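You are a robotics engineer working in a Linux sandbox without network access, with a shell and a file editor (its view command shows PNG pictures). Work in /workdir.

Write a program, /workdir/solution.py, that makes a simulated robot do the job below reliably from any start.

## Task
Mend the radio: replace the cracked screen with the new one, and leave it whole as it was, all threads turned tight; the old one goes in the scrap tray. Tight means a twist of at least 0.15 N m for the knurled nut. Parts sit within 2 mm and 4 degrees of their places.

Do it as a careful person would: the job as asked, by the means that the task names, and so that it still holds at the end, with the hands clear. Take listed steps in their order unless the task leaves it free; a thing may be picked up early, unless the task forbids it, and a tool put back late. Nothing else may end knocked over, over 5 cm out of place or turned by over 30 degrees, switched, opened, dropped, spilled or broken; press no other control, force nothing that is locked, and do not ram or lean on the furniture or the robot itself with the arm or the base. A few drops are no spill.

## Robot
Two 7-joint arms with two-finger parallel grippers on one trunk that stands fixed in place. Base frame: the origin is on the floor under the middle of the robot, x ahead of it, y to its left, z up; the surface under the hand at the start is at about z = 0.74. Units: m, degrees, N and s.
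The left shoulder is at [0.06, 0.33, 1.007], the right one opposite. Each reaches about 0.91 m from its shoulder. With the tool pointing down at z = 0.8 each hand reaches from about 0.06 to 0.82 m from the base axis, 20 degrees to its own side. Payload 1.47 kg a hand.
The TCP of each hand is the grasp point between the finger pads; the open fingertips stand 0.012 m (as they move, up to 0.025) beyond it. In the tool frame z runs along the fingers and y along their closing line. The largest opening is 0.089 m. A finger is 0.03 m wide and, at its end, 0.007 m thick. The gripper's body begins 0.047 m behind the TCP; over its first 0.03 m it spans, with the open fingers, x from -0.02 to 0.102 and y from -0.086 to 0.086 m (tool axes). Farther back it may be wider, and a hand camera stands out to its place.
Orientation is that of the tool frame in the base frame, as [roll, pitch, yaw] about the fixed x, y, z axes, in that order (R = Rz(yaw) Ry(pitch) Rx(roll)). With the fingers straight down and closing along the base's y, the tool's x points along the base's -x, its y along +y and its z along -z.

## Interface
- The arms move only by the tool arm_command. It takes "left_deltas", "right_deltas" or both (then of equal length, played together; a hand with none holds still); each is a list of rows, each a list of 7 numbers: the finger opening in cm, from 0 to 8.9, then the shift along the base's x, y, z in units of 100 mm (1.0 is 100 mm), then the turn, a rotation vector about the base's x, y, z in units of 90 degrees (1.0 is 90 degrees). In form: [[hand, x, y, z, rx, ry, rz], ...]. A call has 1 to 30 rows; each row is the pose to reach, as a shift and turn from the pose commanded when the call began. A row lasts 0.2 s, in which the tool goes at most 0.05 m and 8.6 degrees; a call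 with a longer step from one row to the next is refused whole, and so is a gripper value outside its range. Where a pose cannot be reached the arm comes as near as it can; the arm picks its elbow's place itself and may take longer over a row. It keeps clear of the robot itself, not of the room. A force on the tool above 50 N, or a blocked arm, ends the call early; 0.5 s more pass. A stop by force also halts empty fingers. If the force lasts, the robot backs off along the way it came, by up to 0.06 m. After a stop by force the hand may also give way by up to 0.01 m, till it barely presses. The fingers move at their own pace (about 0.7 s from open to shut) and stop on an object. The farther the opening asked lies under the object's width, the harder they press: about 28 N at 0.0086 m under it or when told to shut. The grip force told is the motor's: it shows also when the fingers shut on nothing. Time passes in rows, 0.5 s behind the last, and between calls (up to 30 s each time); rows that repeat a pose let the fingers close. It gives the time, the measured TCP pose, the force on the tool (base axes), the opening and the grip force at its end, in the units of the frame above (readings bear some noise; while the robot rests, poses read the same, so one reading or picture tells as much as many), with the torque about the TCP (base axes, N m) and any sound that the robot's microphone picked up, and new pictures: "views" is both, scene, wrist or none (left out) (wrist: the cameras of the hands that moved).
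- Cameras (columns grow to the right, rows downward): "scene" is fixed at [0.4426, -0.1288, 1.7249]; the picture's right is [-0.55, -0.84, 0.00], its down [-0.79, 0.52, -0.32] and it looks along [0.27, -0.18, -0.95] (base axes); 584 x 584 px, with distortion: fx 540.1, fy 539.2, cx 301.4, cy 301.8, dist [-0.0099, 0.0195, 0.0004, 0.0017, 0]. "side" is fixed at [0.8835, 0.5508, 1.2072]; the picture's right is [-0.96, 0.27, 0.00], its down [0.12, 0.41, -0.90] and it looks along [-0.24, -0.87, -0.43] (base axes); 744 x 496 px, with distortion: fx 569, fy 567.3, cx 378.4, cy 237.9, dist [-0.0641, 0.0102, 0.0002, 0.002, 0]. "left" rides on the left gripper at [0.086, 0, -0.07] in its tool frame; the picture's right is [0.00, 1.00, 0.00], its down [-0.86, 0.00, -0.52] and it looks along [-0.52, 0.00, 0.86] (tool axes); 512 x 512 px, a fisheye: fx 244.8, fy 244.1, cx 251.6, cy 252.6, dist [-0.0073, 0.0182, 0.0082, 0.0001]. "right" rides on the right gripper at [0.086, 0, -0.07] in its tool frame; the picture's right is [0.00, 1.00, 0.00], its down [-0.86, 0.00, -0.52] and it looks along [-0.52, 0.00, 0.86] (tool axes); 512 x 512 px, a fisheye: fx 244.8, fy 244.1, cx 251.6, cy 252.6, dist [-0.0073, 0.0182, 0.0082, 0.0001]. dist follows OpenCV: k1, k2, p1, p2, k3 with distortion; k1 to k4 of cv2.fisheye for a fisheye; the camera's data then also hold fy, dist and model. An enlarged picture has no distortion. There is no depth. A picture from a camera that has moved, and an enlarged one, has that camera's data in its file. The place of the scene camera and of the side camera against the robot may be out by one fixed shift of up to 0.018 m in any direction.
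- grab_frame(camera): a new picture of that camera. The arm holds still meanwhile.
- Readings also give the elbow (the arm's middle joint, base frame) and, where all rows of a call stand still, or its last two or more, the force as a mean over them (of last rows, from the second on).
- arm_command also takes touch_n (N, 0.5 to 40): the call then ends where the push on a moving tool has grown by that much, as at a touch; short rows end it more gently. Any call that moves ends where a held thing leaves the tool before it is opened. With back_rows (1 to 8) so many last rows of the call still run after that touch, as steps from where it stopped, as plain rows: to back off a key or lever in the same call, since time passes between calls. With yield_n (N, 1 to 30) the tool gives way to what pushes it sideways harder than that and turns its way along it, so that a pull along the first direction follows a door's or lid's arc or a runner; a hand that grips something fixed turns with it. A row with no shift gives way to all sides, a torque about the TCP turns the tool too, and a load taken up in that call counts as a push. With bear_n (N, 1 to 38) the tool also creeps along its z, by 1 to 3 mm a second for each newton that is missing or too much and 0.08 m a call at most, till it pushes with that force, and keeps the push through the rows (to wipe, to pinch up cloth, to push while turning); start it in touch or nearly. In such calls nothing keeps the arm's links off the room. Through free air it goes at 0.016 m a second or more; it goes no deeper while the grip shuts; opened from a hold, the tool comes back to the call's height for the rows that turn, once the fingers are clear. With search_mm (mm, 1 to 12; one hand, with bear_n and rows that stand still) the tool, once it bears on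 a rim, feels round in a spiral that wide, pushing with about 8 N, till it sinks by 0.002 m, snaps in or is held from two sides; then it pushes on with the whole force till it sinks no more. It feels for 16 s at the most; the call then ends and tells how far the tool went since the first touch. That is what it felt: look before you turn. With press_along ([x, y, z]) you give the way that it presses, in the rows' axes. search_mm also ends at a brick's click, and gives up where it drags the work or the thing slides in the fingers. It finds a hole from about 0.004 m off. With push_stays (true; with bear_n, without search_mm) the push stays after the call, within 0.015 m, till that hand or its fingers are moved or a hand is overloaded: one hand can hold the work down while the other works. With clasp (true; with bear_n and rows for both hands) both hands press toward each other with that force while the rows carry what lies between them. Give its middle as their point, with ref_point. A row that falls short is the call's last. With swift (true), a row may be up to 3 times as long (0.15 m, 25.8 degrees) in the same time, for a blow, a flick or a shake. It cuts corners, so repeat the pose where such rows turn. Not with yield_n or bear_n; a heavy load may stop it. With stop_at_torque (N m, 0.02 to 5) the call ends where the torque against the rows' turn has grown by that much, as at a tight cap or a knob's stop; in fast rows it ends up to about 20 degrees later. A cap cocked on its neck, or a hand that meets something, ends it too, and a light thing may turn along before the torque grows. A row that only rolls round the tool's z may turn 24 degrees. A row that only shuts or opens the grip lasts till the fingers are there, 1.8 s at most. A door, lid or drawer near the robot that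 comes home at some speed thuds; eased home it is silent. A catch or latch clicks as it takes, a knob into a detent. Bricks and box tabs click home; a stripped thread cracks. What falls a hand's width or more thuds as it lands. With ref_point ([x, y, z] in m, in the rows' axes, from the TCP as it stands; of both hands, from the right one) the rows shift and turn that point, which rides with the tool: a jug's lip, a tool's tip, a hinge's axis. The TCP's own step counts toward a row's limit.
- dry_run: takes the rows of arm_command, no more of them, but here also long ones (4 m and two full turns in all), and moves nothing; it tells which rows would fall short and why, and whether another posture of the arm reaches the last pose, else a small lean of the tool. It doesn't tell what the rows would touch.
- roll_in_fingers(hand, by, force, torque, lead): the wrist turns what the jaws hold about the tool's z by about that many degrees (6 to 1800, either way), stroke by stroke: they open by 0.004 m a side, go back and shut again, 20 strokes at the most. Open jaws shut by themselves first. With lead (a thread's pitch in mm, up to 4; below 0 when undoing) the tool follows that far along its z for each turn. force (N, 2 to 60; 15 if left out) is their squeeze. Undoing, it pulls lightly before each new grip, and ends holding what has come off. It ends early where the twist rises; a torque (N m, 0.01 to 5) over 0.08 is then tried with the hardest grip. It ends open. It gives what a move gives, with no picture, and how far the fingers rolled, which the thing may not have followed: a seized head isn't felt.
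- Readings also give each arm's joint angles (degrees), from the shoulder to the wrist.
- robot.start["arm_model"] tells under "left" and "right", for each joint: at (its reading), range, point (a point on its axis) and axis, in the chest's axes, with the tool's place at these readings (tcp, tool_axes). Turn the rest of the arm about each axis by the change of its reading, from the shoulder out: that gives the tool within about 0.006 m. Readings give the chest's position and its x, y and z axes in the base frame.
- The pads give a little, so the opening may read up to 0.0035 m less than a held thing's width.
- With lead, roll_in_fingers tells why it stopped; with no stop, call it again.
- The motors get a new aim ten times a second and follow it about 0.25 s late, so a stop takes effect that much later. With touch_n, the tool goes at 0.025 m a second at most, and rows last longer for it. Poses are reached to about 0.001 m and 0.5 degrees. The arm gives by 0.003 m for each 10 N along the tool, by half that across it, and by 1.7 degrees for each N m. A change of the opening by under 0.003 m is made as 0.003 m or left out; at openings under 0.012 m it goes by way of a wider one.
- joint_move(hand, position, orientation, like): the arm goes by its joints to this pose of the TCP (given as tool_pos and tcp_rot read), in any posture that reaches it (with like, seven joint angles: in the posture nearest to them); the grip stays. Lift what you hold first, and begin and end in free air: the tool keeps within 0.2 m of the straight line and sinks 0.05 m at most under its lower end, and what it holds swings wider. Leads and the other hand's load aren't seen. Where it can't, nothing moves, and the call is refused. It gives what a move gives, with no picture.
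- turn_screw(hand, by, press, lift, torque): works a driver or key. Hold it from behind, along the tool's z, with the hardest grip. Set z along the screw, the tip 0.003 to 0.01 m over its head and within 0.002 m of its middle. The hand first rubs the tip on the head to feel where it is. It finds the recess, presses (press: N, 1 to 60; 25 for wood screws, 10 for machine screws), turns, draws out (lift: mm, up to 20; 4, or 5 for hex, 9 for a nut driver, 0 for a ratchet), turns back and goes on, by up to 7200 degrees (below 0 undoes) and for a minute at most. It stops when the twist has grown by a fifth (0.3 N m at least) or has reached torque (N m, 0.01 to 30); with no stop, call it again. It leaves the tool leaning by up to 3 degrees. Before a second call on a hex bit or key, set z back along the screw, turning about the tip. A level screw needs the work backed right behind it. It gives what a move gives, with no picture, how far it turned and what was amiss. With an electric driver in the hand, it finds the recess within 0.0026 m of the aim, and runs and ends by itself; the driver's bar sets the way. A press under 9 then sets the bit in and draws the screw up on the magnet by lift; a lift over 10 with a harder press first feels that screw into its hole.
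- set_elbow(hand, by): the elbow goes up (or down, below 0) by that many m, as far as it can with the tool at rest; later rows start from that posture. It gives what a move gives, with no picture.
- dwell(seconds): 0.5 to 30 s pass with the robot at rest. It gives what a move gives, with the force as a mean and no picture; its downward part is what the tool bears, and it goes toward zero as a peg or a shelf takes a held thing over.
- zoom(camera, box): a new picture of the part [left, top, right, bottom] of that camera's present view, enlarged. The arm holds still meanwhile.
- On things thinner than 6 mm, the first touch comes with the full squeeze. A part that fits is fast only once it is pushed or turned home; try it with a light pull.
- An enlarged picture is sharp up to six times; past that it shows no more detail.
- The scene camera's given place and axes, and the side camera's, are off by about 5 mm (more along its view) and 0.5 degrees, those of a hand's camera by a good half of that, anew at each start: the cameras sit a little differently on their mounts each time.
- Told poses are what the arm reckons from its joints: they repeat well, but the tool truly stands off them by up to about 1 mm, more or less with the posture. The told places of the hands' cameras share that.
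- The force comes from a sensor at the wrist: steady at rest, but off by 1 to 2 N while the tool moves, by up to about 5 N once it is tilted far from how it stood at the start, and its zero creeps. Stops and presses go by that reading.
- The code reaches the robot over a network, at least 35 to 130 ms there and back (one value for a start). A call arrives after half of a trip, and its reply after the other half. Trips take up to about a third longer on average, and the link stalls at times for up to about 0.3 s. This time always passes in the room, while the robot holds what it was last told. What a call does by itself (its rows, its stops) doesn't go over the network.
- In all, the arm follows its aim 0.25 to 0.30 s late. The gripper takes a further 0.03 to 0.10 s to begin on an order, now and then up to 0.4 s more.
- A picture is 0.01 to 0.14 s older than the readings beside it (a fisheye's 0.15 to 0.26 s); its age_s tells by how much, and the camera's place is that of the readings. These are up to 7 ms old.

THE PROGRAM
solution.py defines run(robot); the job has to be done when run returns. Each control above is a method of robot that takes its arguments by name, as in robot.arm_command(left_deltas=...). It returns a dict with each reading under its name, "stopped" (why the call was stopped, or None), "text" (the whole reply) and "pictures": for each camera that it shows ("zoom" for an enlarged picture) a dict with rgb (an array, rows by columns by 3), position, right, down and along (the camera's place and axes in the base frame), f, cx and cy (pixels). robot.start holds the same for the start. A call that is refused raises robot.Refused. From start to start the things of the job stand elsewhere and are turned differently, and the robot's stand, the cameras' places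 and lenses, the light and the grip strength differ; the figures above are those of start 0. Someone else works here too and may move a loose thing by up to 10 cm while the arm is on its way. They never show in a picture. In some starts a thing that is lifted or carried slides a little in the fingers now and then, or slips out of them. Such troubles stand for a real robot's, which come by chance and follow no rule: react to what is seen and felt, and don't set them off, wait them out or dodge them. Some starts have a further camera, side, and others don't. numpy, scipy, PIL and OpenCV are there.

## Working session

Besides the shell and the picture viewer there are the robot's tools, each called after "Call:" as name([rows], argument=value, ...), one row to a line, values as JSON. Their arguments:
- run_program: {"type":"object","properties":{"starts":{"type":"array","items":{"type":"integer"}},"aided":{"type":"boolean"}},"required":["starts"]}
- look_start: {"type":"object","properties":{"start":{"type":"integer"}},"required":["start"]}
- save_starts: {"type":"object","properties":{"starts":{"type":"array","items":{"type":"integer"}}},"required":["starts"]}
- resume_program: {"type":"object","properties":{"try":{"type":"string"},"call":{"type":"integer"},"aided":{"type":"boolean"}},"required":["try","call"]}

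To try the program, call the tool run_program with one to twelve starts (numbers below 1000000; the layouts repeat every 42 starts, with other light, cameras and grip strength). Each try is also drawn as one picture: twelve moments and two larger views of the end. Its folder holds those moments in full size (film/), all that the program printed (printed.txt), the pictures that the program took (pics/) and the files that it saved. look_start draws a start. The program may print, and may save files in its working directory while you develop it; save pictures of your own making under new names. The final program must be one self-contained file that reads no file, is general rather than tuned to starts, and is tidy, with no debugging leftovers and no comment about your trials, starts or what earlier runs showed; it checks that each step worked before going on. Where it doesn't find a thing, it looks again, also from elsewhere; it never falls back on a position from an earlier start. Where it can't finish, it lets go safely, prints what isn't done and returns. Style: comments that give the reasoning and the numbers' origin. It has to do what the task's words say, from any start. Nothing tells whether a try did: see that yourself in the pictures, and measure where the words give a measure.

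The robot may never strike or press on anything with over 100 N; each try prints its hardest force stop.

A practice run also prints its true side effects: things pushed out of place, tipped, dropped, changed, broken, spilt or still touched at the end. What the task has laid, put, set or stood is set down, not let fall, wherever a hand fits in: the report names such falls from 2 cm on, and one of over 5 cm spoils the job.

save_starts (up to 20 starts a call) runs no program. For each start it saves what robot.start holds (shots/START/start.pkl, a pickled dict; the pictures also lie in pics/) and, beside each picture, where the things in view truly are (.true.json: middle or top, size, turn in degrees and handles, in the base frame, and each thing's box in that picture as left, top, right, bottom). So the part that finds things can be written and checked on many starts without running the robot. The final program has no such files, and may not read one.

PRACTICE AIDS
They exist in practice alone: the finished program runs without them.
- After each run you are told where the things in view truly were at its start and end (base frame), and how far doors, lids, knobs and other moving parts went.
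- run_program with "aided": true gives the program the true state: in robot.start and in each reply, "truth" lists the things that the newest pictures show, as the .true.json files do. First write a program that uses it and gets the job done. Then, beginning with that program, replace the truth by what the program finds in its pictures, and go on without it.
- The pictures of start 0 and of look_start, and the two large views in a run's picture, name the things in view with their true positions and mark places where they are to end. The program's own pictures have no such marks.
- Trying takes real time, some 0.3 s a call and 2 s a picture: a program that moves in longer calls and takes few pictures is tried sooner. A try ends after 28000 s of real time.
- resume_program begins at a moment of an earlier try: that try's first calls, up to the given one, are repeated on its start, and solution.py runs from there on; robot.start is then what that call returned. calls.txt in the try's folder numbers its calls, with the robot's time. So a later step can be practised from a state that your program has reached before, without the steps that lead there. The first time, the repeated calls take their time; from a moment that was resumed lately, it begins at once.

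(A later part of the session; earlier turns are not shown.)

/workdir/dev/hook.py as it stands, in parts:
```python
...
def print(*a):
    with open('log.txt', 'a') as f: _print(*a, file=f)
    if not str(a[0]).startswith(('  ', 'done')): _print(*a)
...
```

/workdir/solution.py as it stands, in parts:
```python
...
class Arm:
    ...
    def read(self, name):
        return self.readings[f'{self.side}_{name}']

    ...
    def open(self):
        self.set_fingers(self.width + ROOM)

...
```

```bash
cd /workdir && cat src/a_vision.py
```

```text
"""Mends the radio: takes it apart, scraps the cracked screen, fits the new one and screws it together again.

The order is that of the instruction sheet on the table, backward and then forward: two knurled nuts, face plate,
screen frame, screen. Things are found by their colour in wide pictures and then measured by fitting their edges in
enlarged pictures of the hand's camera. A part and its seat are measured by the same camera from the same place, so
that most errors of the arm and of the camera cancel. The right hand does the work; the left one only carries what
lies beyond the right one's reach.

Lengths are in metres and angles in degrees, unless a comment says otherwise.
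"""
from contextlib import suppress
from functools import partial
from itertools import product

import cv2
import numpy as np
from numpy.linalg import inv, norm
from scipy.optimize import least_squares
from scipy.spatial.transform import Rotation

MM = 0.001
TABLE = 0.74  # the table's height, from the robot's description
UP = np.array([0.0, 0.0, 1.0])
STILL = np.zeros(3)


# ---------------------------------------------------------------- poses (4 x 4 matrices)

def pose(x=0.0, y=0.0, z=0.0, yaw=0.0, pitch=0.0, roll=0.0):
    T = np.eye(4)
    T[:3, :3] = Rotation.from_euler('xyz', [roll, pitch, yaw], degrees=True).as_matrix()
    T[:3, 3] = x, y, z
    return T


def nudge(v):
    """The pose of a shift (m) and a rotation vector (rad)."""
    T = np.eye(4)
    T[:3, :3] = Rotation.from_rotvec(v[3:]).as_matrix()
    T[:3, 3] = v[:3]
    return T


def apply(T, points):
    return np.asarray(points) @ T[:3, :3].T + T[:3, 3]


def moved(T, shift, turn=STILL):
    """T shifted, and turned about its own origin by a rotation vector, both in base axes."""
    T = T.copy()
    T[:3, 3] += shift
    T[:3, :3] = Rotation.from_rotvec(turn, degrees=True).as_matrix() @ T[:3, :3]
    return T


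def yaw_of(T):
    return np.degrees(np.arctan2(T[1, 0], T[0, 0]))


def level(T, z):
    """T laid level at the height z."""
    return pose(*T[:2, 3], z, yaw_of(T))


def wrap(degrees):
    return (degrees + 180) % 360 - 180


def rotvec(A, B):
    """The turn from pose A to pose B, in base axes."""
    return Rotation.from_matrix(B[:3, :3] @ A[:3, :3].T).as_rotvec(degrees=True)


def distance(A, B):
    return norm(A[:3, 3] - B[:3, 3])


def angle(A, B):
    return norm(rotvec(A, B))


def lean(A, B):
    """The angle between the z axes of two poses."""
    return np.degrees(np.arccos(min(A[:3, 2] @ B[:3, 2], 1)))


# ---------------------------------------------------------------- what the things look like

# The paints, as log(R / G), log(B / G) and log(G) less those of the teal mat in the same picture: the light and the
# camera's colour cast drop out of that difference. 'board' is the green circuit board.
COLOURS = {'mat': (0, 0, 0), 'pale': (0.33, -0.04, 0.1), 'dark': (0.36, 0.03, -1.1), 'blue': (-0.1, 0.7, -0.5),
           'brass': (0.58, -0.75, -0.1), 'red': (1.5, 0, -1.05), 'board': (-0.3, -0.5, -0.4)}

# Mixes of R, G and B that are higher on each paint than on whatever lies next to it.
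WHITE, BLACK = np.array([1.0, 0, 0]), np.array([0, -0.5, -0.5])
BLUE, BRASS, RED = np.array([0, -1.0, 1]), np.array([1.0, 0, -1]), np.array([1.0, -1, 0])
EITHER = np.array([0, 1.0, 0])  # for an edge that may be bright on either side


class Loop:
    """An edge of a thing: a level rounded rectangle (all in mm) with the paint `mix` inside, or outside of a hole.

    `others` are (inset, height) of further edges of the same wall; the one that stands out most makes the outline.
    Of a `bare` loop only the side that faces away from the camera is used, as the near side shows too little."""

    def __init__(self, size, radius, z, mix, at=(0, 0), others=(), bare=False, hole=False):
        half = np.array(size) / 2 - radius
        points, normals = [], []
        for quarter, signs in enumerate([(1, 1), (-1, 1), (-1, -1), (1, -1)]):
            centre = at + half * signs
            count = int(radius * np.pi / 2)  # a point for each mm of a corner, and for each 1.5 mm of a side
            for turn in (quarter + (np.arange(count) + 0.5) / max(count, 1)) * np.pi / 2:
                normals.append(np.array([np.cos(turn), np.sin(turn)]))
                points.append(centre + radius * normals[-1])
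            normal = np.round([np.cos((quarter + 1) * np.pi / 2), np.sin((quarter + 1) * np.pi / 2)])
            along, length = np.array([-normal[1], normal[0]]), 2 * half[quarter % 2]
            for s in np.linspace(1, length - 1, int(length / 1.5)):
                normals.append(normal)
                points.append(centre + radius * normal + s * along)
        self.points = np.c_[points, np.full(len(points), z)] * MM
        self.normals = np.c_[normals, np.zeros(len(points))]
        self.levels = np.array([self.points] + [self.points - self.normals * inset * MM + UP * (height - z) * MM
                                                for inset, height in others])
        self.mix, self.bare, self.hole = -mix if hole else mix, bare, hole

    def outline(self, eye):
        """The points that stand out against the background as seen from `eye`, and which of them are of use."""
        ray, sign = self.levels - eye, -1 if self.hole else 1
        outermost = (sign * (ray * self.normals).sum(-1) / abs(ray[..., 2])).argmax(0)
        facing = sign * (ray[0] * self.normals).sum(-1) < 0
        return self.levels[outermost, np.arange(len(outermost))], ~(facing & self.bare)


def ring(diameter, z, mix, **more):
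    return Loop((diameter, diameter), diameter / 2, z, mix, **more)


def wheel(head, diameter, boss, boss_diameter, mix):
    """The outline of a nut that stands on its rim, with its boss toward x. Its edges are upright circles."""
    loop = Loop((head, diameter), 0, diameter / 2, mix, at=(-boss / 2, 0))
    x, y, z = loop.points.T
    on_boss = (loop.normals[:, 0] > 0) & (abs(y) < boss_diameter / 2 * MM)
    x[on_boss] += boss * MM
    radius = np.where(on_boss, boss_diameter, diameter) / 2 * MM
    loop.levels = np.array([np.c_[x, y * share, z + side * np.sqrt(radius ** 2 - (y * share) ** 2)]
                            for share in (0.999, 0.95, 0.85) for side in (-1, 1)])
    return loop


class Shape:
    """A thing's looks, with the origin in the middle of its underside.

    It looks the same after a turn by `period` (0: round). Its first `area` loops bound the face that has its colour.
    `posts` are loops that are not looked for, but that stand in the fingers' way. A fit counts by `trust`."""

    def __init__(self, size, colour, period, area, loops, posts=(), trust=1.0):
        self.size, self.colour, self.period, self.trust = np.array(size) * MM, colour, period, trust
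        self.area, self.loops = loops[:area], loops
        self.tops = np.concatenate([loop.points for loop in (*loops, *posts)])
        self.top = loops[0].points[0, 2]
        self.radius = np.hypot(*self.size[:2]) / 2
        self.large = self.radius > 0.05

    def nearest(self, T, reference):
        """Of the poses that look the same as T, the one turned least from the reference."""
        turn = wrap(yaw_of(reference) - yaw_of(T))
        return T @ pose(yaw=round(turn / self.period) * self.period if self.period else turn)


# All sizes are measured on the things themselves. The radio's x runs from its left to its right stick, its y from
# the screen to the handle.
PLATE = Shape((170, 150, 34), 'pale', 360, 4, [
    Loop((170, 150), 12, 16, WHITE, others=[(0, 0)]),
    Loop((45, 45), 0, 16, WHITE, at=(-46, 14), bare=True, hole=True),  # the windows for the sticks and the screen
    Loop((45, 45), 0, 16, WHITE, at=(46, 14), bare=True, hole=True),
    Loop((61, 41), 0, 16, WHITE, at=(0, -46), bare=True, hole=True)],
    posts=[Loop((14, 22), 0, 34, WHITE, at=(0, 4))])  # the lug to lift it by
BODY = Shape((170, 150, 66), 'dark', 360, 1, [
    Loop((170, 150), 12, 26, BLACK, bare=True),
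    ring(38.2, 43.5, WHITE, at=(-46, 14)), ring(34, 43.5, WHITE, at=(-46, 14), hole=True),  # rings round the sticks
    ring(38.2, 43.5, WHITE, at=(46, 14)), ring(34, 43.5, WHITE, at=(46, 14), hole=True)],
    posts=[ring(10, 66, WHITE, at=(-46, 14)), ring(10, 66, WHITE, at=(46, 14)),  # sticks, studs and handle
           ring(6, 52, BRASS, at=(-64, -50)), ring(6, 52, BRASS, at=(64, -50)),
           Loop((90, 40), 10, 18, WHITE, at=(0, 95))])
FRAME = Shape((65, 45, 17.5), 'blue', 180, 2, [
    Loop((65, 45), 2, 12, BLUE, others=[(0, 0), (2.5, 17.5)]),
    Loop((47, 27), 0, 17.5, BLUE, others=[(0, 15)], hole=True)])
SCREEN = Shape((52, 32, 19), 'pale', 180, 1, [
    Loop((45.9, 25.9), 0, 19, WHITE), Loop((52, 32), 0, 19, EITHER)])  # the window, and its dark but glossy bezel
NUT = Shape((24.5, 24.5, 14), 'brass', 0, 1, [
    ring(23.45, 14, BRASS, others=[(-0.33, 13.4)], bare=True), ring(6.6, 14, BRASS, hole=True)])
TRAY = Shape((130, 100, 25), 'red', 180, 1, [Loop((130, 100), 8, 25, RED, others=[(0, 0)])])


def block(size, colour, mix, **more):
    """A plain rectangle. Much else fits that at some height or other, so it never counts as a sure fit."""
    return Shape(size, colour, 180, 1, [Loop(size[:2], 0, size[2], mix, **more)], trust=0.8)


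# How a part that has fallen may lie: upside down, on its edge or on its end. Quarter turns about y set it upright.
TUMBLED = {
    FRAME: [Shape((45, 65, 17.5), 'blue', 180, 2, [
                Loop((45, 65), 2, 17.5, BLUE, others=[(0, 5.5), (2.5, 0)]),
                Loop((27, 47), 0, 0, BLUE, others=[(0, 2.5), (-3, 17.5)], hole=True)]),
            block((17.5, 65, 45), 'blue', BLUE, others=[(0, 0)])],
    SCREEN: [block(size, 'pale', WHITE) for size in ((32, 52, 19), (19, 52, 32), (19, 32, 52))],
    NUT: [Shape((24.5, 24.5, 14), 'brass', 0, 1, [
              ring(23.8, 10, BRASS, bare=True), ring(6.6, 14, BRASS, hole=True)]),
          Shape((14, 24.5, 24.5), 'brass', 360, 1, [wheel(10, 24.5, 4, 13, BRASS)])]}


# ---------------------------------------------------------------- pictures

def grid(centre, half, z, step):
    xs, ys = (c + np.arange(-round(h / step), round(h / step) + 1) * step for c, h in zip(centre, half))
    return np.stack(np.meshgrid(xs, ys, [z], indexing='ij'), -1)[:, :, 0]


class View:
    """A picture with its camera. Boxes in `blockers` (pose, low corner, high corner) hide what lies behind them."""

    def __init__(self, picture, camera=None, mat=None, blockers=()):
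        self.picture, self.blockers = picture, blockers
        self.rgb = cv2.GaussianBlur(picture['rgb'].astype(np.float32), (0, 0), 0.7)  # against the grain
        told = np.array([picture[key] for key in ('right', 'down', 'along', 'position')]).T
        self.camera = np.r_[told, [[0, 0, 0, 1]]] if camera is None else camera
        self.mat = self.mat_tone() if mat is None else mat

    def mat_tone(self):
        """The mat's tone: it covers most of the table ahead of the robot, and has far less red than green."""
        points = grid((0.55, -0.05), (0.25, 0.45), TABLE, 5 * MM)
        tones = self.tones(points)[self.shows(points)]
        teal = tones[(tones[:, 0] < -0.2) & (abs(tones[:, 1]) < 0.25)]
        return np.median(teal if len(teal) > 100 else tones, axis=0)

    def project(self, points):
        """Pixels of points in the base frame, by OpenCV's lens models."""
        camera, picture = self.camera, self.picture
        x, y, z = np.moveaxis((points - camera[:3, 3]) @ camera[:3, :3], -1, 0)
        k = picture.get('dist')
        if picture.get('model') == 'fisheye':
            r = np.maximum(np.hypot(x, y), 1e-9)
            t = np.arctan2(r, z)
            scale = t * np.polyval([k[3], k[2], k[1], k[0], 1], t * t) / r
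            a, b = x * scale, y * scale
        else:
            a, b = x / np.maximum(z, 1e-6), y / np.maximum(z, 1e-6)
            if k is not None:
                r2 = np.minimum(a * a + b * b, 2)  # the polynomial would fold far points back into the picture
                scale = np.polyval([k[4], k[1], k[0], 1], r2)
                a, b = (a * scale + 2 * k[2] * a * b + k[3] * (r2 + 2 * a * a),
                        b * scale + 2 * k[3] * a * b + k[2] * (r2 + 2 * b * b))
        return np.stack([picture['cx'] + picture['f'] * a, picture['cy'] + picture.get('fy', picture['f']) * b], -1)

    def shows(self, points):
        """Which points lie in the picture and behind no blocker."""
        pixels = self.project(points)
        seen = ((pixels > 2) & (pixels < np.array(self.rgb.shape[1::-1]) - 3)).all(-1)
        seen &= (points - self.camera[:3, 3]) @ self.camera[:3, 2] > 0
        for T, low, high in self.blockers:
            eye = apply(inv(T), self.camera[:3, 3])
            ray = apply(inv(T), points) - eye + 1e-12
            a, b = (low - eye) / ray, (high - eye) / ray
            enter, leave = np.minimum(a, b).max(-1), np.maximum(a, b).min(-1)
            seen &= ~((enter < leave) & (leave > 0) & (enter < 1))
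        return seen

    def sample(self, pixels):
        pixels = pixels.astype(np.float32)
        return cv2.remap(self.rgb, pixels[..., 0], pixels[..., 1], cv2.INTER_LINEAR)

    def tones(self, points):
        """log(R / G), log(B / G) and log(G) at a grid of points."""
        logs = np.log(self.sample(self.project(points)) + 4)  # the 4 keeps the grain of black places small
        return np.stack([logs[..., 0] - logs[..., 1], logs[..., 2] - logs[..., 1], logs[..., 1]], -1)

    def colours(self, points):
        """The name of the colour at a grid of points, or '' where unseen. Brightness counts less, for the shadows."""
        tones = (self.tones(points) - self.mat)[..., None, :]
        nearest = (((tones - list(COLOURS.values())) * [1, 1, 0.3]) ** 2).sum(-1).argmin(-1)
        return np.where(self.shows(points), np.array(list(COLOURS))[nearest], '')


def candidates(view, shape, z, centre, half, count):
    """Rough poses (score, pose), best first: where the shape's colour fills its face and not a 4 mm band round it."""
    step = 2 * MM if shape.large or max(half) > 0.2 else MM
    points = grid(centre, np.array(half) + shape.radius, z + shape.top, step)
    colours = view.colours(points)
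    found = ((colours == shape.colour) + 0.4 * (colours == '')).astype(np.float32)  # unseen: neither for nor against
    n, band = int((shape.radius + 8 * MM) / step), np.ones((2 * round(4 * MM / step) + 1,) * 2, np.uint8)
    best, best_yaw = np.full(found.shape, -1.0), np.zeros(found.shape)
    for yaw in np.arange(0, shape.period or 1, 3 if shape.large else 6):
        inside, holes = np.zeros((2, 2 * n + 1, 2 * n + 1), np.uint8)
        for loop in shape.area:
            corners = np.round((apply(pose(yaw=yaw), loop.points)[:, 1::-1] / step + n) * 16).astype(np.int32)
            cv2.fillPoly(holes if loop.hole else inside, [corners], 1, shift=4)
        rim = cv2.dilate(inside, band) - inside + holes
        inside -= holes
        score = cv2.filter2D(found, -1, inside / inside.sum() - rim / rim.sum(), borderType=cv2.BORDER_CONSTANT)
        best_yaw[score > best] = yaw
        best = np.maximum(best, score)
    result = []
    for _ in range(count):
        i, j = np.unravel_index(best.argmax(), best.shape)
        result.append((best[i, j], pose(*points[i, j, :2], z, best_yaw[i, j])))
        best[norm(points - points[i, j], axis=-1) < shape.radius] = -1
    return result


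def match_edges(view, shape, T, span):
    """Looks across each visible edge point, `span` either way, for the strongest step of its paint.

    Returns the points in the thing's axes, their normals and found places in the picture, each step's contrast,
    and its distance from where it was expected."""
    eye = apply(inv(T), view.camera[:3, 3])
    points, normals, mixes = [], [], []
    for loop in shape.loops:
        outline, keep = loop.outline(eye)
        keep &= view.shows(apply(T, outline))
        points.append(outline[keep])
        normals.append(loop.normals[keep])
        mixes.append(np.tile(loop.mix, (keep.sum(), 1)))
    points, normals, mixes = map(np.concatenate, (points, normals, mixes))
    if len(points) < 25:  # under half a nut's outline: too little to tell anything from
        return np.zeros((0, 3)), np.zeros((0, 2)), np.zeros((0, 2)), np.zeros(0), np.zeros(0)
    pixels = view.project(apply(T, points))
    outward = view.project(apply(T, points + normals * MM)) - pixels
    along = view.project(apply(T, points + np.cross(UP, normals) * MM)) - pixels
    across = along[:, ::-1] * [1, -1] / norm(along, axis=1, keepdims=True)
    scale = (across * outward).sum(1)
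    across, scale = across * np.sign(scale)[:, None], abs(scale) / MM + 1e-9
    reach = np.clip(span * np.median(scale), 2, 100)

    # A profile in half pixels, averaged along the edge; the step is taken over 2 pixels, which covers the blur.
    steps = np.arange(-np.ceil(reach) - 2, np.ceil(reach) + 2.1, 0.5)
    lines = pixels[:, None] + across[:, None] * steps[:, None]
    rgb = sum(view.sample(lines + along[:, None] * s) for s in (-0.4, 0, 0.4)) / 3
    profile = (rgb * mixes[:, None]).sum(-1)
    fall = (profile[:, :-4] - profile[:, 4:]) / (rgb.mean((1, 2))[:, None] + 10)
    fall = np.where((mixes == EITHER).all(1)[:, None], abs(fall) * (span < 2 * MM), fall)  # from afar, any would do

    # Nearer steps are preferred, and a parabola through the peak places it between the samples.
    steps, rows = steps[2:-2], np.arange(len(points))
    peak = (fall * np.exp(-0.5 * (steps / reach) ** 2))[:, 1:-1].argmax(1) + 1
    before, top, after = (fall[rows, peak + d] for d in (-1, 0, 1))
    offset = steps[peak] + 0.5 * np.clip(0.5 * (after - before) / np.maximum(2 * top - before - after, 1e-6), -1, 1)
    return points, across, pixels + across * offset[:, None], top, offset / scale


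CONTRAST = 0.08  # the least step that counts as an edge, as a share of the brightness: well above the grain
SURE, LIKELY = 0.8, 0.6  # shares of the edges found: shadows and things in front cost a true fit up to a quarter

# How freely a fit may shift (mm) and turn (degrees) a thing along its own axes. Even a thing that lies on the table
# gets some play in height, since the tool stands off its told pose by up to 1 mm.
UNTILTED, ASKEW = (20, 20, 4, 0, 0, 10), (20, 20, 10, 10, 10, 10)
UNITS = np.array([MM] * 3 + [np.pi / 180] * 3)
FINE, NEAR, WIDE = (1.5, 1, 0.6), (4, 2, 1, 0.6), (8, 4, 2, 1, 0.6)  # mm, ever narrower searches for the edges


def fit(view, shape, T, play=UNTILTED, spans=NEAR):
    """Moves the shape onto the edges in the view. Returns the share of its edges that were found, and its pose."""
    play = np.array(play) * UNITS * [1, 1, 1, 1, 1, shape.period > 0]
    x = np.zeros(6)
    for span in spans:
        points, across, found, contrast, _ = match_edges(view, shape, T @ nudge(x * play), span * MM)

        def misfit(x):
            return ((view.project(apply(T @ nudge(x * play), points)) - found) * across).sum(1)

        slope = np.stack([(misfit(x + 1e-3 * e) - misfit(x)) / 1e-3 for e in np.eye(6)], 1)
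        for tolerance in (4 * span, 2 * span, span, span):  # pixels; matches that stay far off lose their weight
            error = misfit(x)
            weight = (contrast > CONTRAST) / (1 + (error / tolerance) ** 2) ** 2 / 4
            x -= np.linalg.solve(slope.T * weight @ slope + np.eye(6), slope.T * weight @ error + x)
    *_, contrast, offset = match_edges(view, shape, T @ nudge(x * play), MM)
    found = (contrast > CONTRAST) & (abs(offset) < 0.6 * MM)
    return found.mean() if len(found) else 0.0, T @ nudge(x * play)


def best_of(fits):
    return max(fits, key=lambda found: found[0], default=(0.0, None))


def refit(view, shape, T):
    """The best fit near T. A wide search alone may be drawn to a stronger edge nearby."""
    return best_of(fit(view, shape, T, UNTILTED, spans) for spans in (FINE, NEAR, WIDE))


def recognise(view, shape, guess, half):
    """The best level fit of the shape within `half` of the guess.

    The face plate's outline fits just as well half a turn round, so its windows always get to choose between both."""
    flips = [pose(yaw=yaw) for yaw in ((0, 180) if shape.period == 360 else (0,))]
    best = best_of(refit(view, shape, guess @ flip) for flip in flips)
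    if best[0] < SURE:
        roughs = candidates(view, shape, guess[2, 3], guess[:2, 3], (half, half), 2)
        best = best_of([best, *(refit(view, shape, T @ flip) for (_, T), flip in product(roughs, flips))])
    return best[0], shape.nearest(best[1], guess)


def fit_askew(view, shape, T, doubt):
    """A fit for a part that may have slid down or tilted. A tilt under `doubt` has to fit clearly better to count."""
    plain = best_of([refit(view, shape, T),
                     *(fit(view, shape, moved(T, -slide * MM * UP), UNTILTED, FINE) for slide in (2, 4, 6, 8))])
    tilted = best_of(fit(view, shape, plain[1], ASKEW, spans) for spans in (FINE, NEAR))
    best = tilted if tilted[0] > plain[0] + (0.1 if lean(T, tilted[1]) < doubt else -0.02) else plain
    if best[0] < SURE:  # a fit finds its way from some 10 degrees off, so steeper tilts need their own beginnings
        top = pose(z=shape.top)
        steep = best_of(fit(view, shape, P @ top @ pose(pitch=pitch, roll=roll) @ inv(top), ASKEW, WIDE)
                        for P, pitch, roll in product((T, plain[1]), (0, -18, 18), (0, -18, 18)))
        best = steep if steep[0] > best[0] + 0.1 else best

    # Glare can wash out a screen's window. Its edges then also fit those of the bezel, as if it lay 6 mm higher.
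    stayed = fit(view, shape, T, UNTILTED, FINE)
    risen = (best[1] - stayed[1])[2, 3] > 3 * MM and lean(T, best[1]) < 5
    return stayed if risen and best[0] < stayed[0] + 0.1 else best


def cracked(view, T):
    """Whether the screen at T shows the blots of the cracked one, which cover a third of its window.

    They are bluer than the mat, by 0.05 to 0.25 in log(B / G); a sound window is greener, by 0.04 to 0.12."""
    tones = view.tones(apply(T, grid((0, 0), (20 * MM, 10 * MM), SCREEN.top, MM))) - view.mat
    darkest = tones[tones[..., 2] <= np.percentile(tones[..., 2], 15)]
    return np.median(darkest[:, 1]) > 0


def camera_seat(sightings, z):
    """How the camera truly sits on the hand, from (told camera, seen pose) of one level thing at the height z.

    The thing must come out at the same place however the hand is rolled. Returns the camera's correction in its own
    axes, and the worst misfit in units of what a sighting is good for (0.25 mm, 0.12 degrees)."""
    play = np.array([3, 3, 3, 0.4, 0.4, 0.4]) * UNITS  # the mount's tolerance, from the robot's description
    first = sightings[0][1]

    def misfit(x):
        true = pose(first[0, 3] + x[6] * MM, first[1, 3] + x[7] * MM, z, yaw_of(first) + x[8])
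        seen = [camera @ nudge(x[:6] * play) @ inv(camera) @ T for camera, T in sightings]
        errors = [np.r_[(T - true)[:3, 3] / (0.25 * MM), rotvec(true, T) / 0.12] for T in seen]
        return np.concatenate([x[:6], *errors])

    result = least_squares(misfit, np.zeros(9))
    return nudge(result.x[:6] * play), abs(result.fun).max()
```

```bash
cd /workdir && python dev/mock.py 2>&1 | awk '{print $2}' | sort | uniq -c; cp solution.py old/final_candidate_3.py; rm -rf old/src_055; cp -r src old/src_055; python - <<'E'
import ast,re
s=open('solution.py').read()
t=ast.parse(s)
names=set()
for n in ast.walk(t):
    if isinstance(n,(ast.FunctionDef,ast.ClassDef)): names.add(n.name)
    if isinstance(n,ast.Name) and isinstance(n.ctx,ast.Store): names.add(n.id)
    if isinstance(n,ast.Attribute) and isinstance(n.ctx,ast.Store): names.add(n.attr)
    if isinstance(n,ast.alias): names.add(n.asname or n.name)
print([n for n in names if len(re.findall(r'\b'+re.escape(n)+r'\b',s))<2])
E
```

```text
     42 OK
['run']
```

Call:
run_program(starts=[236,237,238,239,240,241,242,243,244,245,246,247])

```text
start 236: the program ran to its end; ended at 792 s after 480 calls; force stops 0; side effects: none; picture: runs/055_start236/film.png
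truly, at the start (base frame, m): radio body middle [0.786, -0.213, 0.773], turned -88.0 degrees; new screen middle [0.625, -0.166, 0.749], turned 50.0 degrees; screen frame middle [0.72, -0.215, 0.775], turned -88.0 degrees; face plate middle [0.766, -0.213, 0.783], turned -88.0 degrees; knurled nut middle [0.714, -0.151, 0.789], turned -88.0 degrees; knurled nut middle [0.719, -0.279, 0.789], turned -88.0 degrees; cracked screen middle [0.72, -0.215, 0.77], turned -88.0 degrees; scrap top [0.654, 0.013, 0.744], turned -159.0 degrees; scrap tray middle [0.654, 0.013, 0.752], turned -159.0 degrees
truly, at the end (base frame, m): radio body middle [0.785, -0.212, 0.773], turned -88.0 degrees; new screen middle [0.719, -0.215, 0.77], turned 92.0 degrees; screen frame middle [0.719, -0.215, 0.775], turned -88.0 degrees; face plate middle [0.765, -0.213, 0.783], turned -87.0 degrees; knurled nut middle [0.712, -0.151, 0.789], turned -44.0 degrees; knurled nut middle [0.718, -0.279, 0.789], turned -26.0 degrees; cracked screen middle [0.654, 0.013, 0.753], turned 152.0 degrees; scrap top [0.654, 0.013, 0.744], turned -159.0 degrees
done: find the radio
done: find the scrap tray and the new screen
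done: unscrew the left nut
done: unscrew the right nut
done: take out the face plate
done: take out the screen frame
done: put the cracked screen in the scrap tray
fit the new screen: the fingers did not shut on the new screen
done: fit the new screen
done: fit the screen frame
done: fit the face plate
done: screw the left nut on tight
done: screw the right nut on tight
done: see that the cracked screen still lies in the tray
the radio is mended

start 237: the program ran to its end; ended at 757 s after 466 calls; force stops 0; side effects: none; picture: runs/055_start237/film.png
truly, at the start (base frame, m): radio body middle [0.602, -0.112, 0.773], turned -90.0 degrees; new screen middle [0.392, -0.078, 0.749], turned -72.0 degrees; screen frame middle [0.536, -0.113, 0.775], turned -90.0 degrees; face plate middle [0.582, -0.113, 0.783], turned -90.0 degrees; knurled nut middle [0.532, -0.049, 0.789], turned -90.0 degrees; knurled nut middle [0.533, -0.177, 0.789], turned -90.0 degrees; cracked screen middle [0.536, -0.113, 0.77], turned -90.0 degrees; scrap top [0.544, 0.168, 0.744], turned -72.0 degrees; scrap tray middle [0.544, 0.168, 0.752], turned -72.0 degrees
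truly, at the end (base frame, m): radio body middle [0.599, -0.11, 0.773], turned -91.0 degrees; new screen middle [0.533, -0.109, 0.77], turned -91.0 degrees; screen frame middle [0.533, -0.11, 0.775], turned -91.0 degrees; face plate middle [0.579, -0.11, 0.783], turned -91.0 degrees; knurled nut middle [0.53, -0.045, 0.789], turned -32.0 degrees; knurled nut middle [0.528, -0.173, 0.789], turned -27.0 degrees; cracked screen middle [0.543, 0.168, 0.753], turned 161.0 degrees; scrap top [0.544, 0.168, 0.744], turned -72.0 degrees
done: find the radio
done: find the scrap tray and the new screen
done: unscrew the left nut
done: unscrew the right nut
done: take out the face plate
done: take out the screen frame
done: put the cracked screen in the scrap tray
fit the new screen: the fingers did not shut on the new screen
done: fit the new screen
done: fit the screen frame
done: fit the face plate
done: screw the left nut on tight
done: screw the right nut on tight
done: see that the cracked screen still lies in the tray
the radio is mended

start 238: the program ran to its end; ended at 828 s after 469 calls; force stops 0; side effects: none; picture: runs/055_start238/film.png
truly, at the start (base frame, m): radio body middle [0.741, -0.132, 0.773], turned -100.0 degrees; new screen middle [0.659, 0.046, 0.749], turned -86.0 degrees; screen frame middle [0.677, -0.12, 0.775], turned -100.0 degrees; face plate middle [0.722, -0.129, 0.783], turned -100.0 degrees; knurled nut middle [0.684, -0.057, 0.789], turned -100.0 degrees; knurled nut middle [0.661, -0.183, 0.789], turned -100.0 degrees; cracked screen middle [0.677, -0.12, 0.77], turned -100.0 degrees; scrap top [0.825, 0.155, 0.744], turned -110.0 degrees
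truly, at the end (base frame, m): radio body middle [0.741, -0.133, 0.773], turned -100.0 degrees; new screen middle [0.677, -0.121, 0.77], turned -100.0 degrees; screen frame middle [0.677, -0.121, 0.775], turned -100.0 degrees; face plate middle [0.722, -0.129, 0.783], turned -100.0 degrees; knurled nut middle [0.684, -0.057, 0.789], turned -51.0 degrees; knurled nut middle [0.661, -0.183, 0.789], turned -35.0 degrees; cracked screen middle [0.826, 0.155, 0.753], turned 167.0 degrees; scrap top [0.825, 0.155, 0.744], turned -110.0 degrees
done: find the radio
done: find the scrap tray and the new screen
done: unscrew the left nut
done: unscrew the right nut
done: take out the face plate
done: take out the screen frame
done: put the cracked screen in the scrap tray
done: fit the new screen
done: fit the screen frame
done: fit the face plate
done: screw the left nut on tight
done: screw the right nut on tight
done: see that the cracked screen still lies in the tray
the radio is mended

start 239: the program ran to its end; ended at 797 s after 463 calls; force stops 0; side effects: none; picture: runs/055_start239/film.png
truly, at the start (base frame, m): radio body middle [0.648, -0.089, 0.773], turned -123.0 degrees; new screen middle [0.534, 0.125, 0.749], turned 78.0 degrees; screen frame middle [0.593, -0.053, 0.775], turned -123.0 degrees; face plate middle [0.632, -0.078, 0.783], turned -123.0 degrees; knurled nut middle [0.625, 0.003, 0.789], turned -123.0 degrees; knurled nut middle [0.555, -0.104, 0.789], turned -123.0 degrees; cracked screen middle [0.593, -0.053, 0.77], turned -123.0 degrees; scrap top [0.609, 0.292, 0.744], turned -61.0 degrees; scrap tray middle [0.609, 0.292, 0.752], turned -61.0 degrees
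truly, at the end (base frame, m): radio body middle [0.649, -0.088, 0.773], turned -124.0 degrees; new screen middle [0.595, -0.051, 0.77], turned 56.0 degrees; screen frame middle [0.595, -0.05, 0.775], turned -124.0 degrees; face plate middle [0.633, -0.076, 0.783], turned -124.0 degrees; knurled nut middle [0.627, 0.004, 0.789], turned -74.0 degrees; knurled nut middle [0.555, -0.101, 0.789], turned -93.0 degrees; cracked screen middle [0.609, 0.291, 0.753], turned 176.0 degrees; scrap top [0.609, 0.292, 0.744], turned -61.0 degrees; scrap tray middle [0.609, 0.292, 0.752], turned -61.0 degrees
done: find the radio
done: find the scrap tray and the new screen
done: unscrew the left nut
done: unscrew the right nut
done: take out the face plate
take out the screen frame: the screen frame slipped out of the fingers
done: take out the screen frame
done: put the cracked screen in the scrap tray
done: fit the new screen
done: fit the screen frame
done: fit the face plate
done: screw the left nut on tight
screw the right nut on tight: the fingers did not shut on the right nut
done: screw the right nut on tight
done: see that the cracked screen still lies in the tray
the radio is mended

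start 240: the program ran to its end; ended at 715 s after 435 calls; force stops 0; side effects: none; picture: runs/055_start240/film.png
truly, at the start (base frame, m): radio body middle [0.734, -0.43, 0.773], turned -132.0 degrees; new screen middle [0.47, -0.259, 0.749], turned 3.0 degrees; screen frame middle [0.685, -0.385, 0.775], turned -132.0 degrees; face plate middle [0.719, -0.416, 0.783], turned -132.0 degrees; knurled nut middle [0.725, -0.335, 0.789], turned -132.0 degrees; knurled nut middle [0.639, -0.43, 0.789], turned -132.0 degrees; cracked screen middle [0.685, -0.385, 0.77], turned -132.0 degrees; scrap top [0.672, -0.088, 0.744], turned -31.0 degrees; scrap tray middle [0.672, -0.088, 0.752], turned -31.0 degrees
truly, at the end (base frame, m): radio body middle [0.727, -0.429, 0.773], turned -140.0 degrees; new screen middle [0.686, -0.379, 0.77], turned 40.0 degrees; screen frame middle [0.686, -0.379, 0.775], turned -140.0 degrees; face plate middle [0.715, -0.414, 0.783], turned -140.0 degrees; knurled nut middle [0.732, -0.335, 0.789], turned -85.0 degrees; knurled nut middle [0.634, -0.417, 0.789], turned -91.0 degrees; cracked screen middle [0.672, -0.088, 0.753], turned -159.0 degrees; scrap top [0.672, -0.088, 0.744], turned -31.0 degrees
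done: find the radio
done: find the scrap tray and the new screen
done: unscrew the left nut
done: unscrew the right nut
done: take out the face plate
done: take out the screen frame
done: put the cracked screen in the scrap tray
done: fit the new screen
done: fit the screen frame
done: fit the face plate
done: screw the left nut on tight
done: screw the right nut on tight
done: see that the cracked screen still lies in the tray
the radio is mended

start 241: the program ran to its end; ended at 763 s after 463 calls; force stops 0; side effects: none; picture: runs/055_start241/film.png
truly, at the start (base frame, m): radio body middle [0.56, -0.057, 0.773], turned -104.0 degrees; new screen middle [0.809, -0.101, 0.749], turned -19.0 degrees; screen frame middle [0.496, -0.042, 0.775], turned -104.0 degrees; face plate middle [0.541, -0.053, 0.783], turned -104.0 degrees; knurled nut middle [0.508, 0.021, 0.789], turned -104.0 degrees; knurled nut middle [0.477, -0.103, 0.789], turned -104.0 degrees; cracked screen middle [0.496, -0.042, 0.77], turned -104.0 degrees; scrap top [0.595, 0.167, 0.744], turned 156.0 degrees; scrap tray middle [0.595, 0.167, 0.752], turned 156.0 degrees
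truly, at the end (base frame, m): radio body middle [0.56, -0.057, 0.773], turned -105.0 degrees; new screen middle [0.497, -0.039, 0.77], turned 75.0 degrees; screen frame middle [0.497, -0.039, 0.775], turned -105.0 degrees; face plate middle [0.542, -0.051, 0.783], turned -105.0 degrees; knurled nut middle [0.51, 0.023, 0.789], turned -17.0 degrees; knurled nut middle [0.476, -0.1, 0.789], turned -70.0 degrees; cracked screen middle [0.595, 0.168, 0.753], turned -17.0 degrees; scrap top [0.595, 0.167, 0.744], turned 156.0 degrees
done: find the radio
done: find the scrap tray and the new screen
done: unscrew the left nut
done: unscrew the right nut
done: take out the face plate
done: take out the screen frame
done: put the cracked screen in the scrap tray
done: fit the new screen
done: fit the screen frame
done: fit the face plate
done: screw the left nut on tight
done: screw the right nut on tight
done: see that the cracked screen still lies in the tray
the radio is mended

start 242: the program ran to its end; ended at 838 s after 530 calls; force stops 0; side effects: none; picture: runs/055_start242/film.png
truly, at the start (base frame, m): radio body middle [0.635, -0.204, 0.773], turned -102.0 degrees; new screen middle [0.714, 0.054, 0.749], turned -102.0 degrees; screen frame middle [0.571, -0.19, 0.775], turned -102.0 degrees; face plate middle [0.616, -0.2, 0.783], turned -102.0 degrees; knurled nut middle [0.58, -0.127, 0.789], turned -102.0 degrees; knurled nut middle [0.553, -0.252, 0.789], turned -102.0 degrees; cracked screen middle [0.571, -0.19, 0.77], turned -102.0 degrees; scrap top [0.575, 0.117, 0.744], turned -121.0 degrees; scrap tray middle [0.575, 0.117, 0.752], turned -121.0 degrees
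truly, at the end (base frame, m): radio body middle [0.634, -0.203, 0.773], turned -103.0 degrees; new screen middle [0.57, -0.188, 0.77], turned 77.0 degrees; screen frame middle [0.571, -0.188, 0.775], turned -103.0 degrees; face plate middle [0.615, -0.198, 0.783], turned -103.0 degrees; knurled nut middle [0.58, -0.125, 0.789], turned -38.0 degrees; knurled nut middle [0.552, -0.25, 0.789], turned -42.0 degrees; cracked screen middle [0.573, 0.118, 0.753], turned 158.0 degrees; scrap top [0.575, 0.117, 0.744], turned -121.0 degrees
done: find the radio
done: find the scrap tray and the new screen
done: unscrew the left nut
done: unscrew the right nut
done: take out the face plate
done: take out the screen frame
done: put the cracked screen in the scrap tray
done: fit the new screen
fit the screen frame: the fingers did not shut on the screen frame
done: fit the screen frame
done: fit the face plate
done: screw the left nut on tight
done: screw the right nut on tight
done: see that the cracked screen still lies in the tray
the radio is mended

start 243: the program ran to its end; ended at 776 s after 461 calls; force stops 0; side effects: none; picture: runs/055_start243/film.png
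truly, at the start (base frame, m): radio body middle [0.725, -0.247, 0.773], turned -127.0 degrees; new screen middle [0.528, -0.183, 0.749], turned 129.0 degrees; screen frame middle [0.673, -0.207, 0.775], turned -127.0 degrees; face plate middle [0.709, -0.235, 0.783], turned -127.0 degrees; knurled nut middle [0.708, -0.154, 0.789], turned -127.0 degrees; knurled nut middle [0.631, -0.256, 0.789], turned -127.0 degrees; cracked screen middle [0.673, -0.207, 0.77], turned -127.0 degrees; scrap top [0.765, 0.048, 0.744], turned -112.0 degrees
truly, at the end (base frame, m): radio body middle [0.71, -0.245, 0.773], turned -139.0 degrees; new screen middle [0.667, -0.195, 0.77], turned 42.0 degrees; screen frame middle [0.667, -0.196, 0.775], turned -138.0 degrees; face plate middle [0.697, -0.231, 0.783], turned -138.0 degrees; knurled nut middle [0.712, -0.15, 0.789], turned -58.0 degrees; knurled nut middle [0.616, -0.235, 0.789], turned -56.0 degrees; cracked screen middle [0.764, 0.048, 0.753], turned 158.0 degrees; scrap top [0.765, 0.048, 0.744], turned -112.0 degrees
done: find the radio
done: find the scrap tray and the new screen
done: unscrew the left nut
done: unscrew the right nut
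done: take out the face plate
done: take out the screen frame
done: put the cracked screen in the scrap tray
done: fit the new screen
done: fit the screen frame
fit the face plate: the fingers did not shut on the face plate
done: fit the face plate
done: screw the left nut on tight
done: screw the right nut on tight
done: see that the cracked screen still lies in the tray
the radio is mended

start 244: the program ran to its end; ended at 777 s after 451 calls; force stops 0; side effects: none; picture: runs/055_start244/film.png
truly, at the start (base frame, m): radio body middle [0.626, -0.257, 0.773], turned -54.0 degrees; new screen middle [0.506, -0.077, 0.749], turned 116.0 degrees; screen frame middle [0.573, -0.296, 0.775], turned -54.0 degrees; face plate middle [0.61, -0.269, 0.783], turned -54.0 degrees; knurled nut middle [0.532, -0.247, 0.789], turned -54.0 degrees; knurled nut middle [0.607, -0.35, 0.789], turned -54.0 degrees; cracked screen middle [0.573, -0.296, 0.77], turned -54.0 degrees; scrap top [0.633, 0.201, 0.744], turned -67.0 degrees; scrap tray middle [0.633, 0.201, 0.752], turned -67.0 degrees
truly, at the end (base frame, m): radio body middle [0.623, -0.258, 0.773], turned -55.0 degrees; new screen middle [0.57, -0.296, 0.77], turned 125.0 degrees; screen frame middle [0.569, -0.296, 0.775], turned -56.0 degrees; face plate middle [0.607, -0.27, 0.783], turned -56.0 degrees; knurled nut middle [0.529, -0.245, 0.789], turned 1.0 degrees; knurled nut middle [0.602, -0.351, 0.789], turned 14.0 degrees; cracked screen middle [0.632, 0.2, 0.753], turned -13.0 degrees; scrap top [0.633, 0.2, 0.744], turned -67.0 degrees
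done: find the radio
done: find the scrap tray and the new screen
done: unscrew the left nut
done: unscrew the right nut
done: take out the face plate
done: take out the screen frame
done: put the cracked screen in the scrap tray
done: fit the new screen
done: fit the screen frame
done: fit the face plate
done: screw the left nut on tight
done: screw the right nut on tight
done: see that the cracked screen still lies in the tray
the radio is mended

start 245: the program ran to its end; ended at 727 s after 435 calls; force stops 0; side effects: none; picture: runs/055_start245/film.png
truly, at the start (base frame, m): radio body middle [0.57, -0.267, 0.773], turned -57.0 degrees; new screen middle [0.693, -0.087, 0.749], turned 7.0 degrees; screen frame middle [0.515, -0.303, 0.775], turned -57.0 degrees; face plate middle [0.553, -0.278, 0.783], turned -57.0 degrees; knurled nut middle [0.477, -0.251, 0.789], turned -57.0 degrees; knurled nut middle [0.547, -0.359, 0.789], turned -57.0 degrees; cracked screen middle [0.515, -0.303, 0.77], turned -57.0 degrees; scrap top [0.516, 0.07, 0.744], turned -95.0 degrees; scrap tray middle [0.516, 0.07, 0.752], turned -95.0 degrees
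truly, at the end (base frame, m): radio body middle [0.567, -0.269, 0.773], turned -57.0 degrees; new screen middle [0.512, -0.304, 0.77], turned -57.0 degrees; screen frame middle [0.512, -0.304, 0.775], turned -57.0 degrees; face plate middle [0.55, -0.28, 0.783], turned -57.0 degrees; knurled nut middle [0.474, -0.253, 0.789], turned 1.0 degrees; knurled nut middle [0.543, -0.36, 0.789], turned 8.0 degrees; cracked screen middle [0.515, 0.071, 0.753], turned 41.0 degrees; scrap top [0.516, 0.07, 0.744], turned -95.0 degrees
done: find the radio
done: find the scrap tray and the new screen
done: unscrew the left nut
done: unscrew the right nut
done: take out the face plate
done: take out the screen frame
done: put the cracked screen in the scrap tray
done: fit the new screen
done: fit the screen frame
done: fit the face plate
done: screw the left nut on tight
done: screw the right nut on tight
done: see that the cracked screen still lies in the tray
the radio is mended

start 246: the program ran to its end; ended at 773 s after 463 calls; force stops 0; side effects: none; picture: runs/055_start246/film.png
truly, at the start (base frame, m): radio body middle [0.594, -0.105, 0.773], turned -150.0 degrees; new screen middle [0.656, 0.083, 0.749], turned 174.0 degrees; screen frame middle [0.561, -0.048, 0.775], turned -150.0 degrees; face plate middle [0.584, -0.088, 0.783], turned -150.0 degrees; knurled nut middle [0.614, -0.012, 0.789], turned -150.0 degrees; knurled nut middle [0.504, -0.077, 0.789], turned -150.0 degrees; cracked screen middle [0.561, -0.048, 0.77], turned -150.0 degrees; scrap top [0.579, 0.302, 0.744], turned -74.0 degrees; scrap tray middle [0.579, 0.302, 0.752], turned -74.0 degrees
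truly, at the end (base frame, m): radio body middle [0.593, -0.105, 0.773], turned -151.0 degrees; new screen middle [0.562, -0.048, 0.77], turned -151.0 degrees; screen frame middle [0.562, -0.048, 0.775], turned -151.0 degrees; face plate middle [0.584, -0.088, 0.783], turned -151.0 degrees; knurled nut middle [0.615, -0.013, 0.789], turned -103.0 degrees; knurled nut middle [0.503, -0.075, 0.789], turned -103.0 degrees; cracked screen middle [0.578, 0.301, 0.753], turned 176.0 degrees; scrap top [0.579, 0.302, 0.744], turned -74.0 degrees; scrap tray middle [0.579, 0.302, 0.752], turned -74.0 degrees
done: find the radio
done: find the scrap tray and the new screen
done: unscrew the left nut
done: unscrew the right nut
done: take out the face plate
done: take out the screen frame
done: put the cracked screen in the scrap tray
done: fit the new screen
done: fit the screen frame
done: fit the face plate
done: screw the left nut on tight
done: screw the right nut on tight
done: see that the cracked screen still lies in the tray
the radio is mended

start 247: the program ran to its end; ended at 772 s after 467 calls; force stops 0; side effects: none; picture: runs/055_start247/film.png
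truly, at the start (base frame, m): radio body middle [0.551, -0.236, 0.773], turned -92.0 degrees; new screen middle [0.608, -0.101, 0.749], turned 37.0 degrees; screen frame middle [0.486, -0.234, 0.775], turned -92.0 degrees; face plate middle [0.532, -0.235, 0.783], turned -92.0 degrees; knurled nut middle [0.484, -0.17, 0.789], turned -92.0 degrees; knurled nut middle [0.479, -0.297, 0.789], turned -92.0 degrees; cracked screen middle [0.486, -0.234, 0.77], turned -92.0 degrees; scrap top [0.866, 0.038, 0.744], turned -94.0 degrees
truly, at the end (base frame, m): radio body middle [0.55, -0.235, 0.773], turned -93.0 degrees; new screen middle [0.485, -0.231, 0.77], turned 88.0 degrees; screen frame middle [0.485, -0.231, 0.775], turned -92.0 degrees; face plate middle [0.531, -0.233, 0.783], turned -93.0 degrees; knurled nut middle [0.484, -0.167, 0.789], turned -55.0 degrees; knurled nut middle [0.478, -0.295, 0.789], turned -30.0 degrees; cracked screen middle [0.865, 0.039, 0.753], turned 159.0 degrees; scrap top [0.866, 0.038, 0.744], turned -94.0 degrees
done: find the radio
done: find the scrap tray and the new screen
done: unscrew the left nut
done: unscrew the right nut
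done: take out the face plate
done: take out the screen frame
done: put the cracked screen in the scrap tray
done: fit the new screen
done: fit the screen frame
done: fit the face plate
done: screw the left nut on tight
done: screw the right nut on tight
done: see that the cracked screen still lies in the tray
the radio is mended
```

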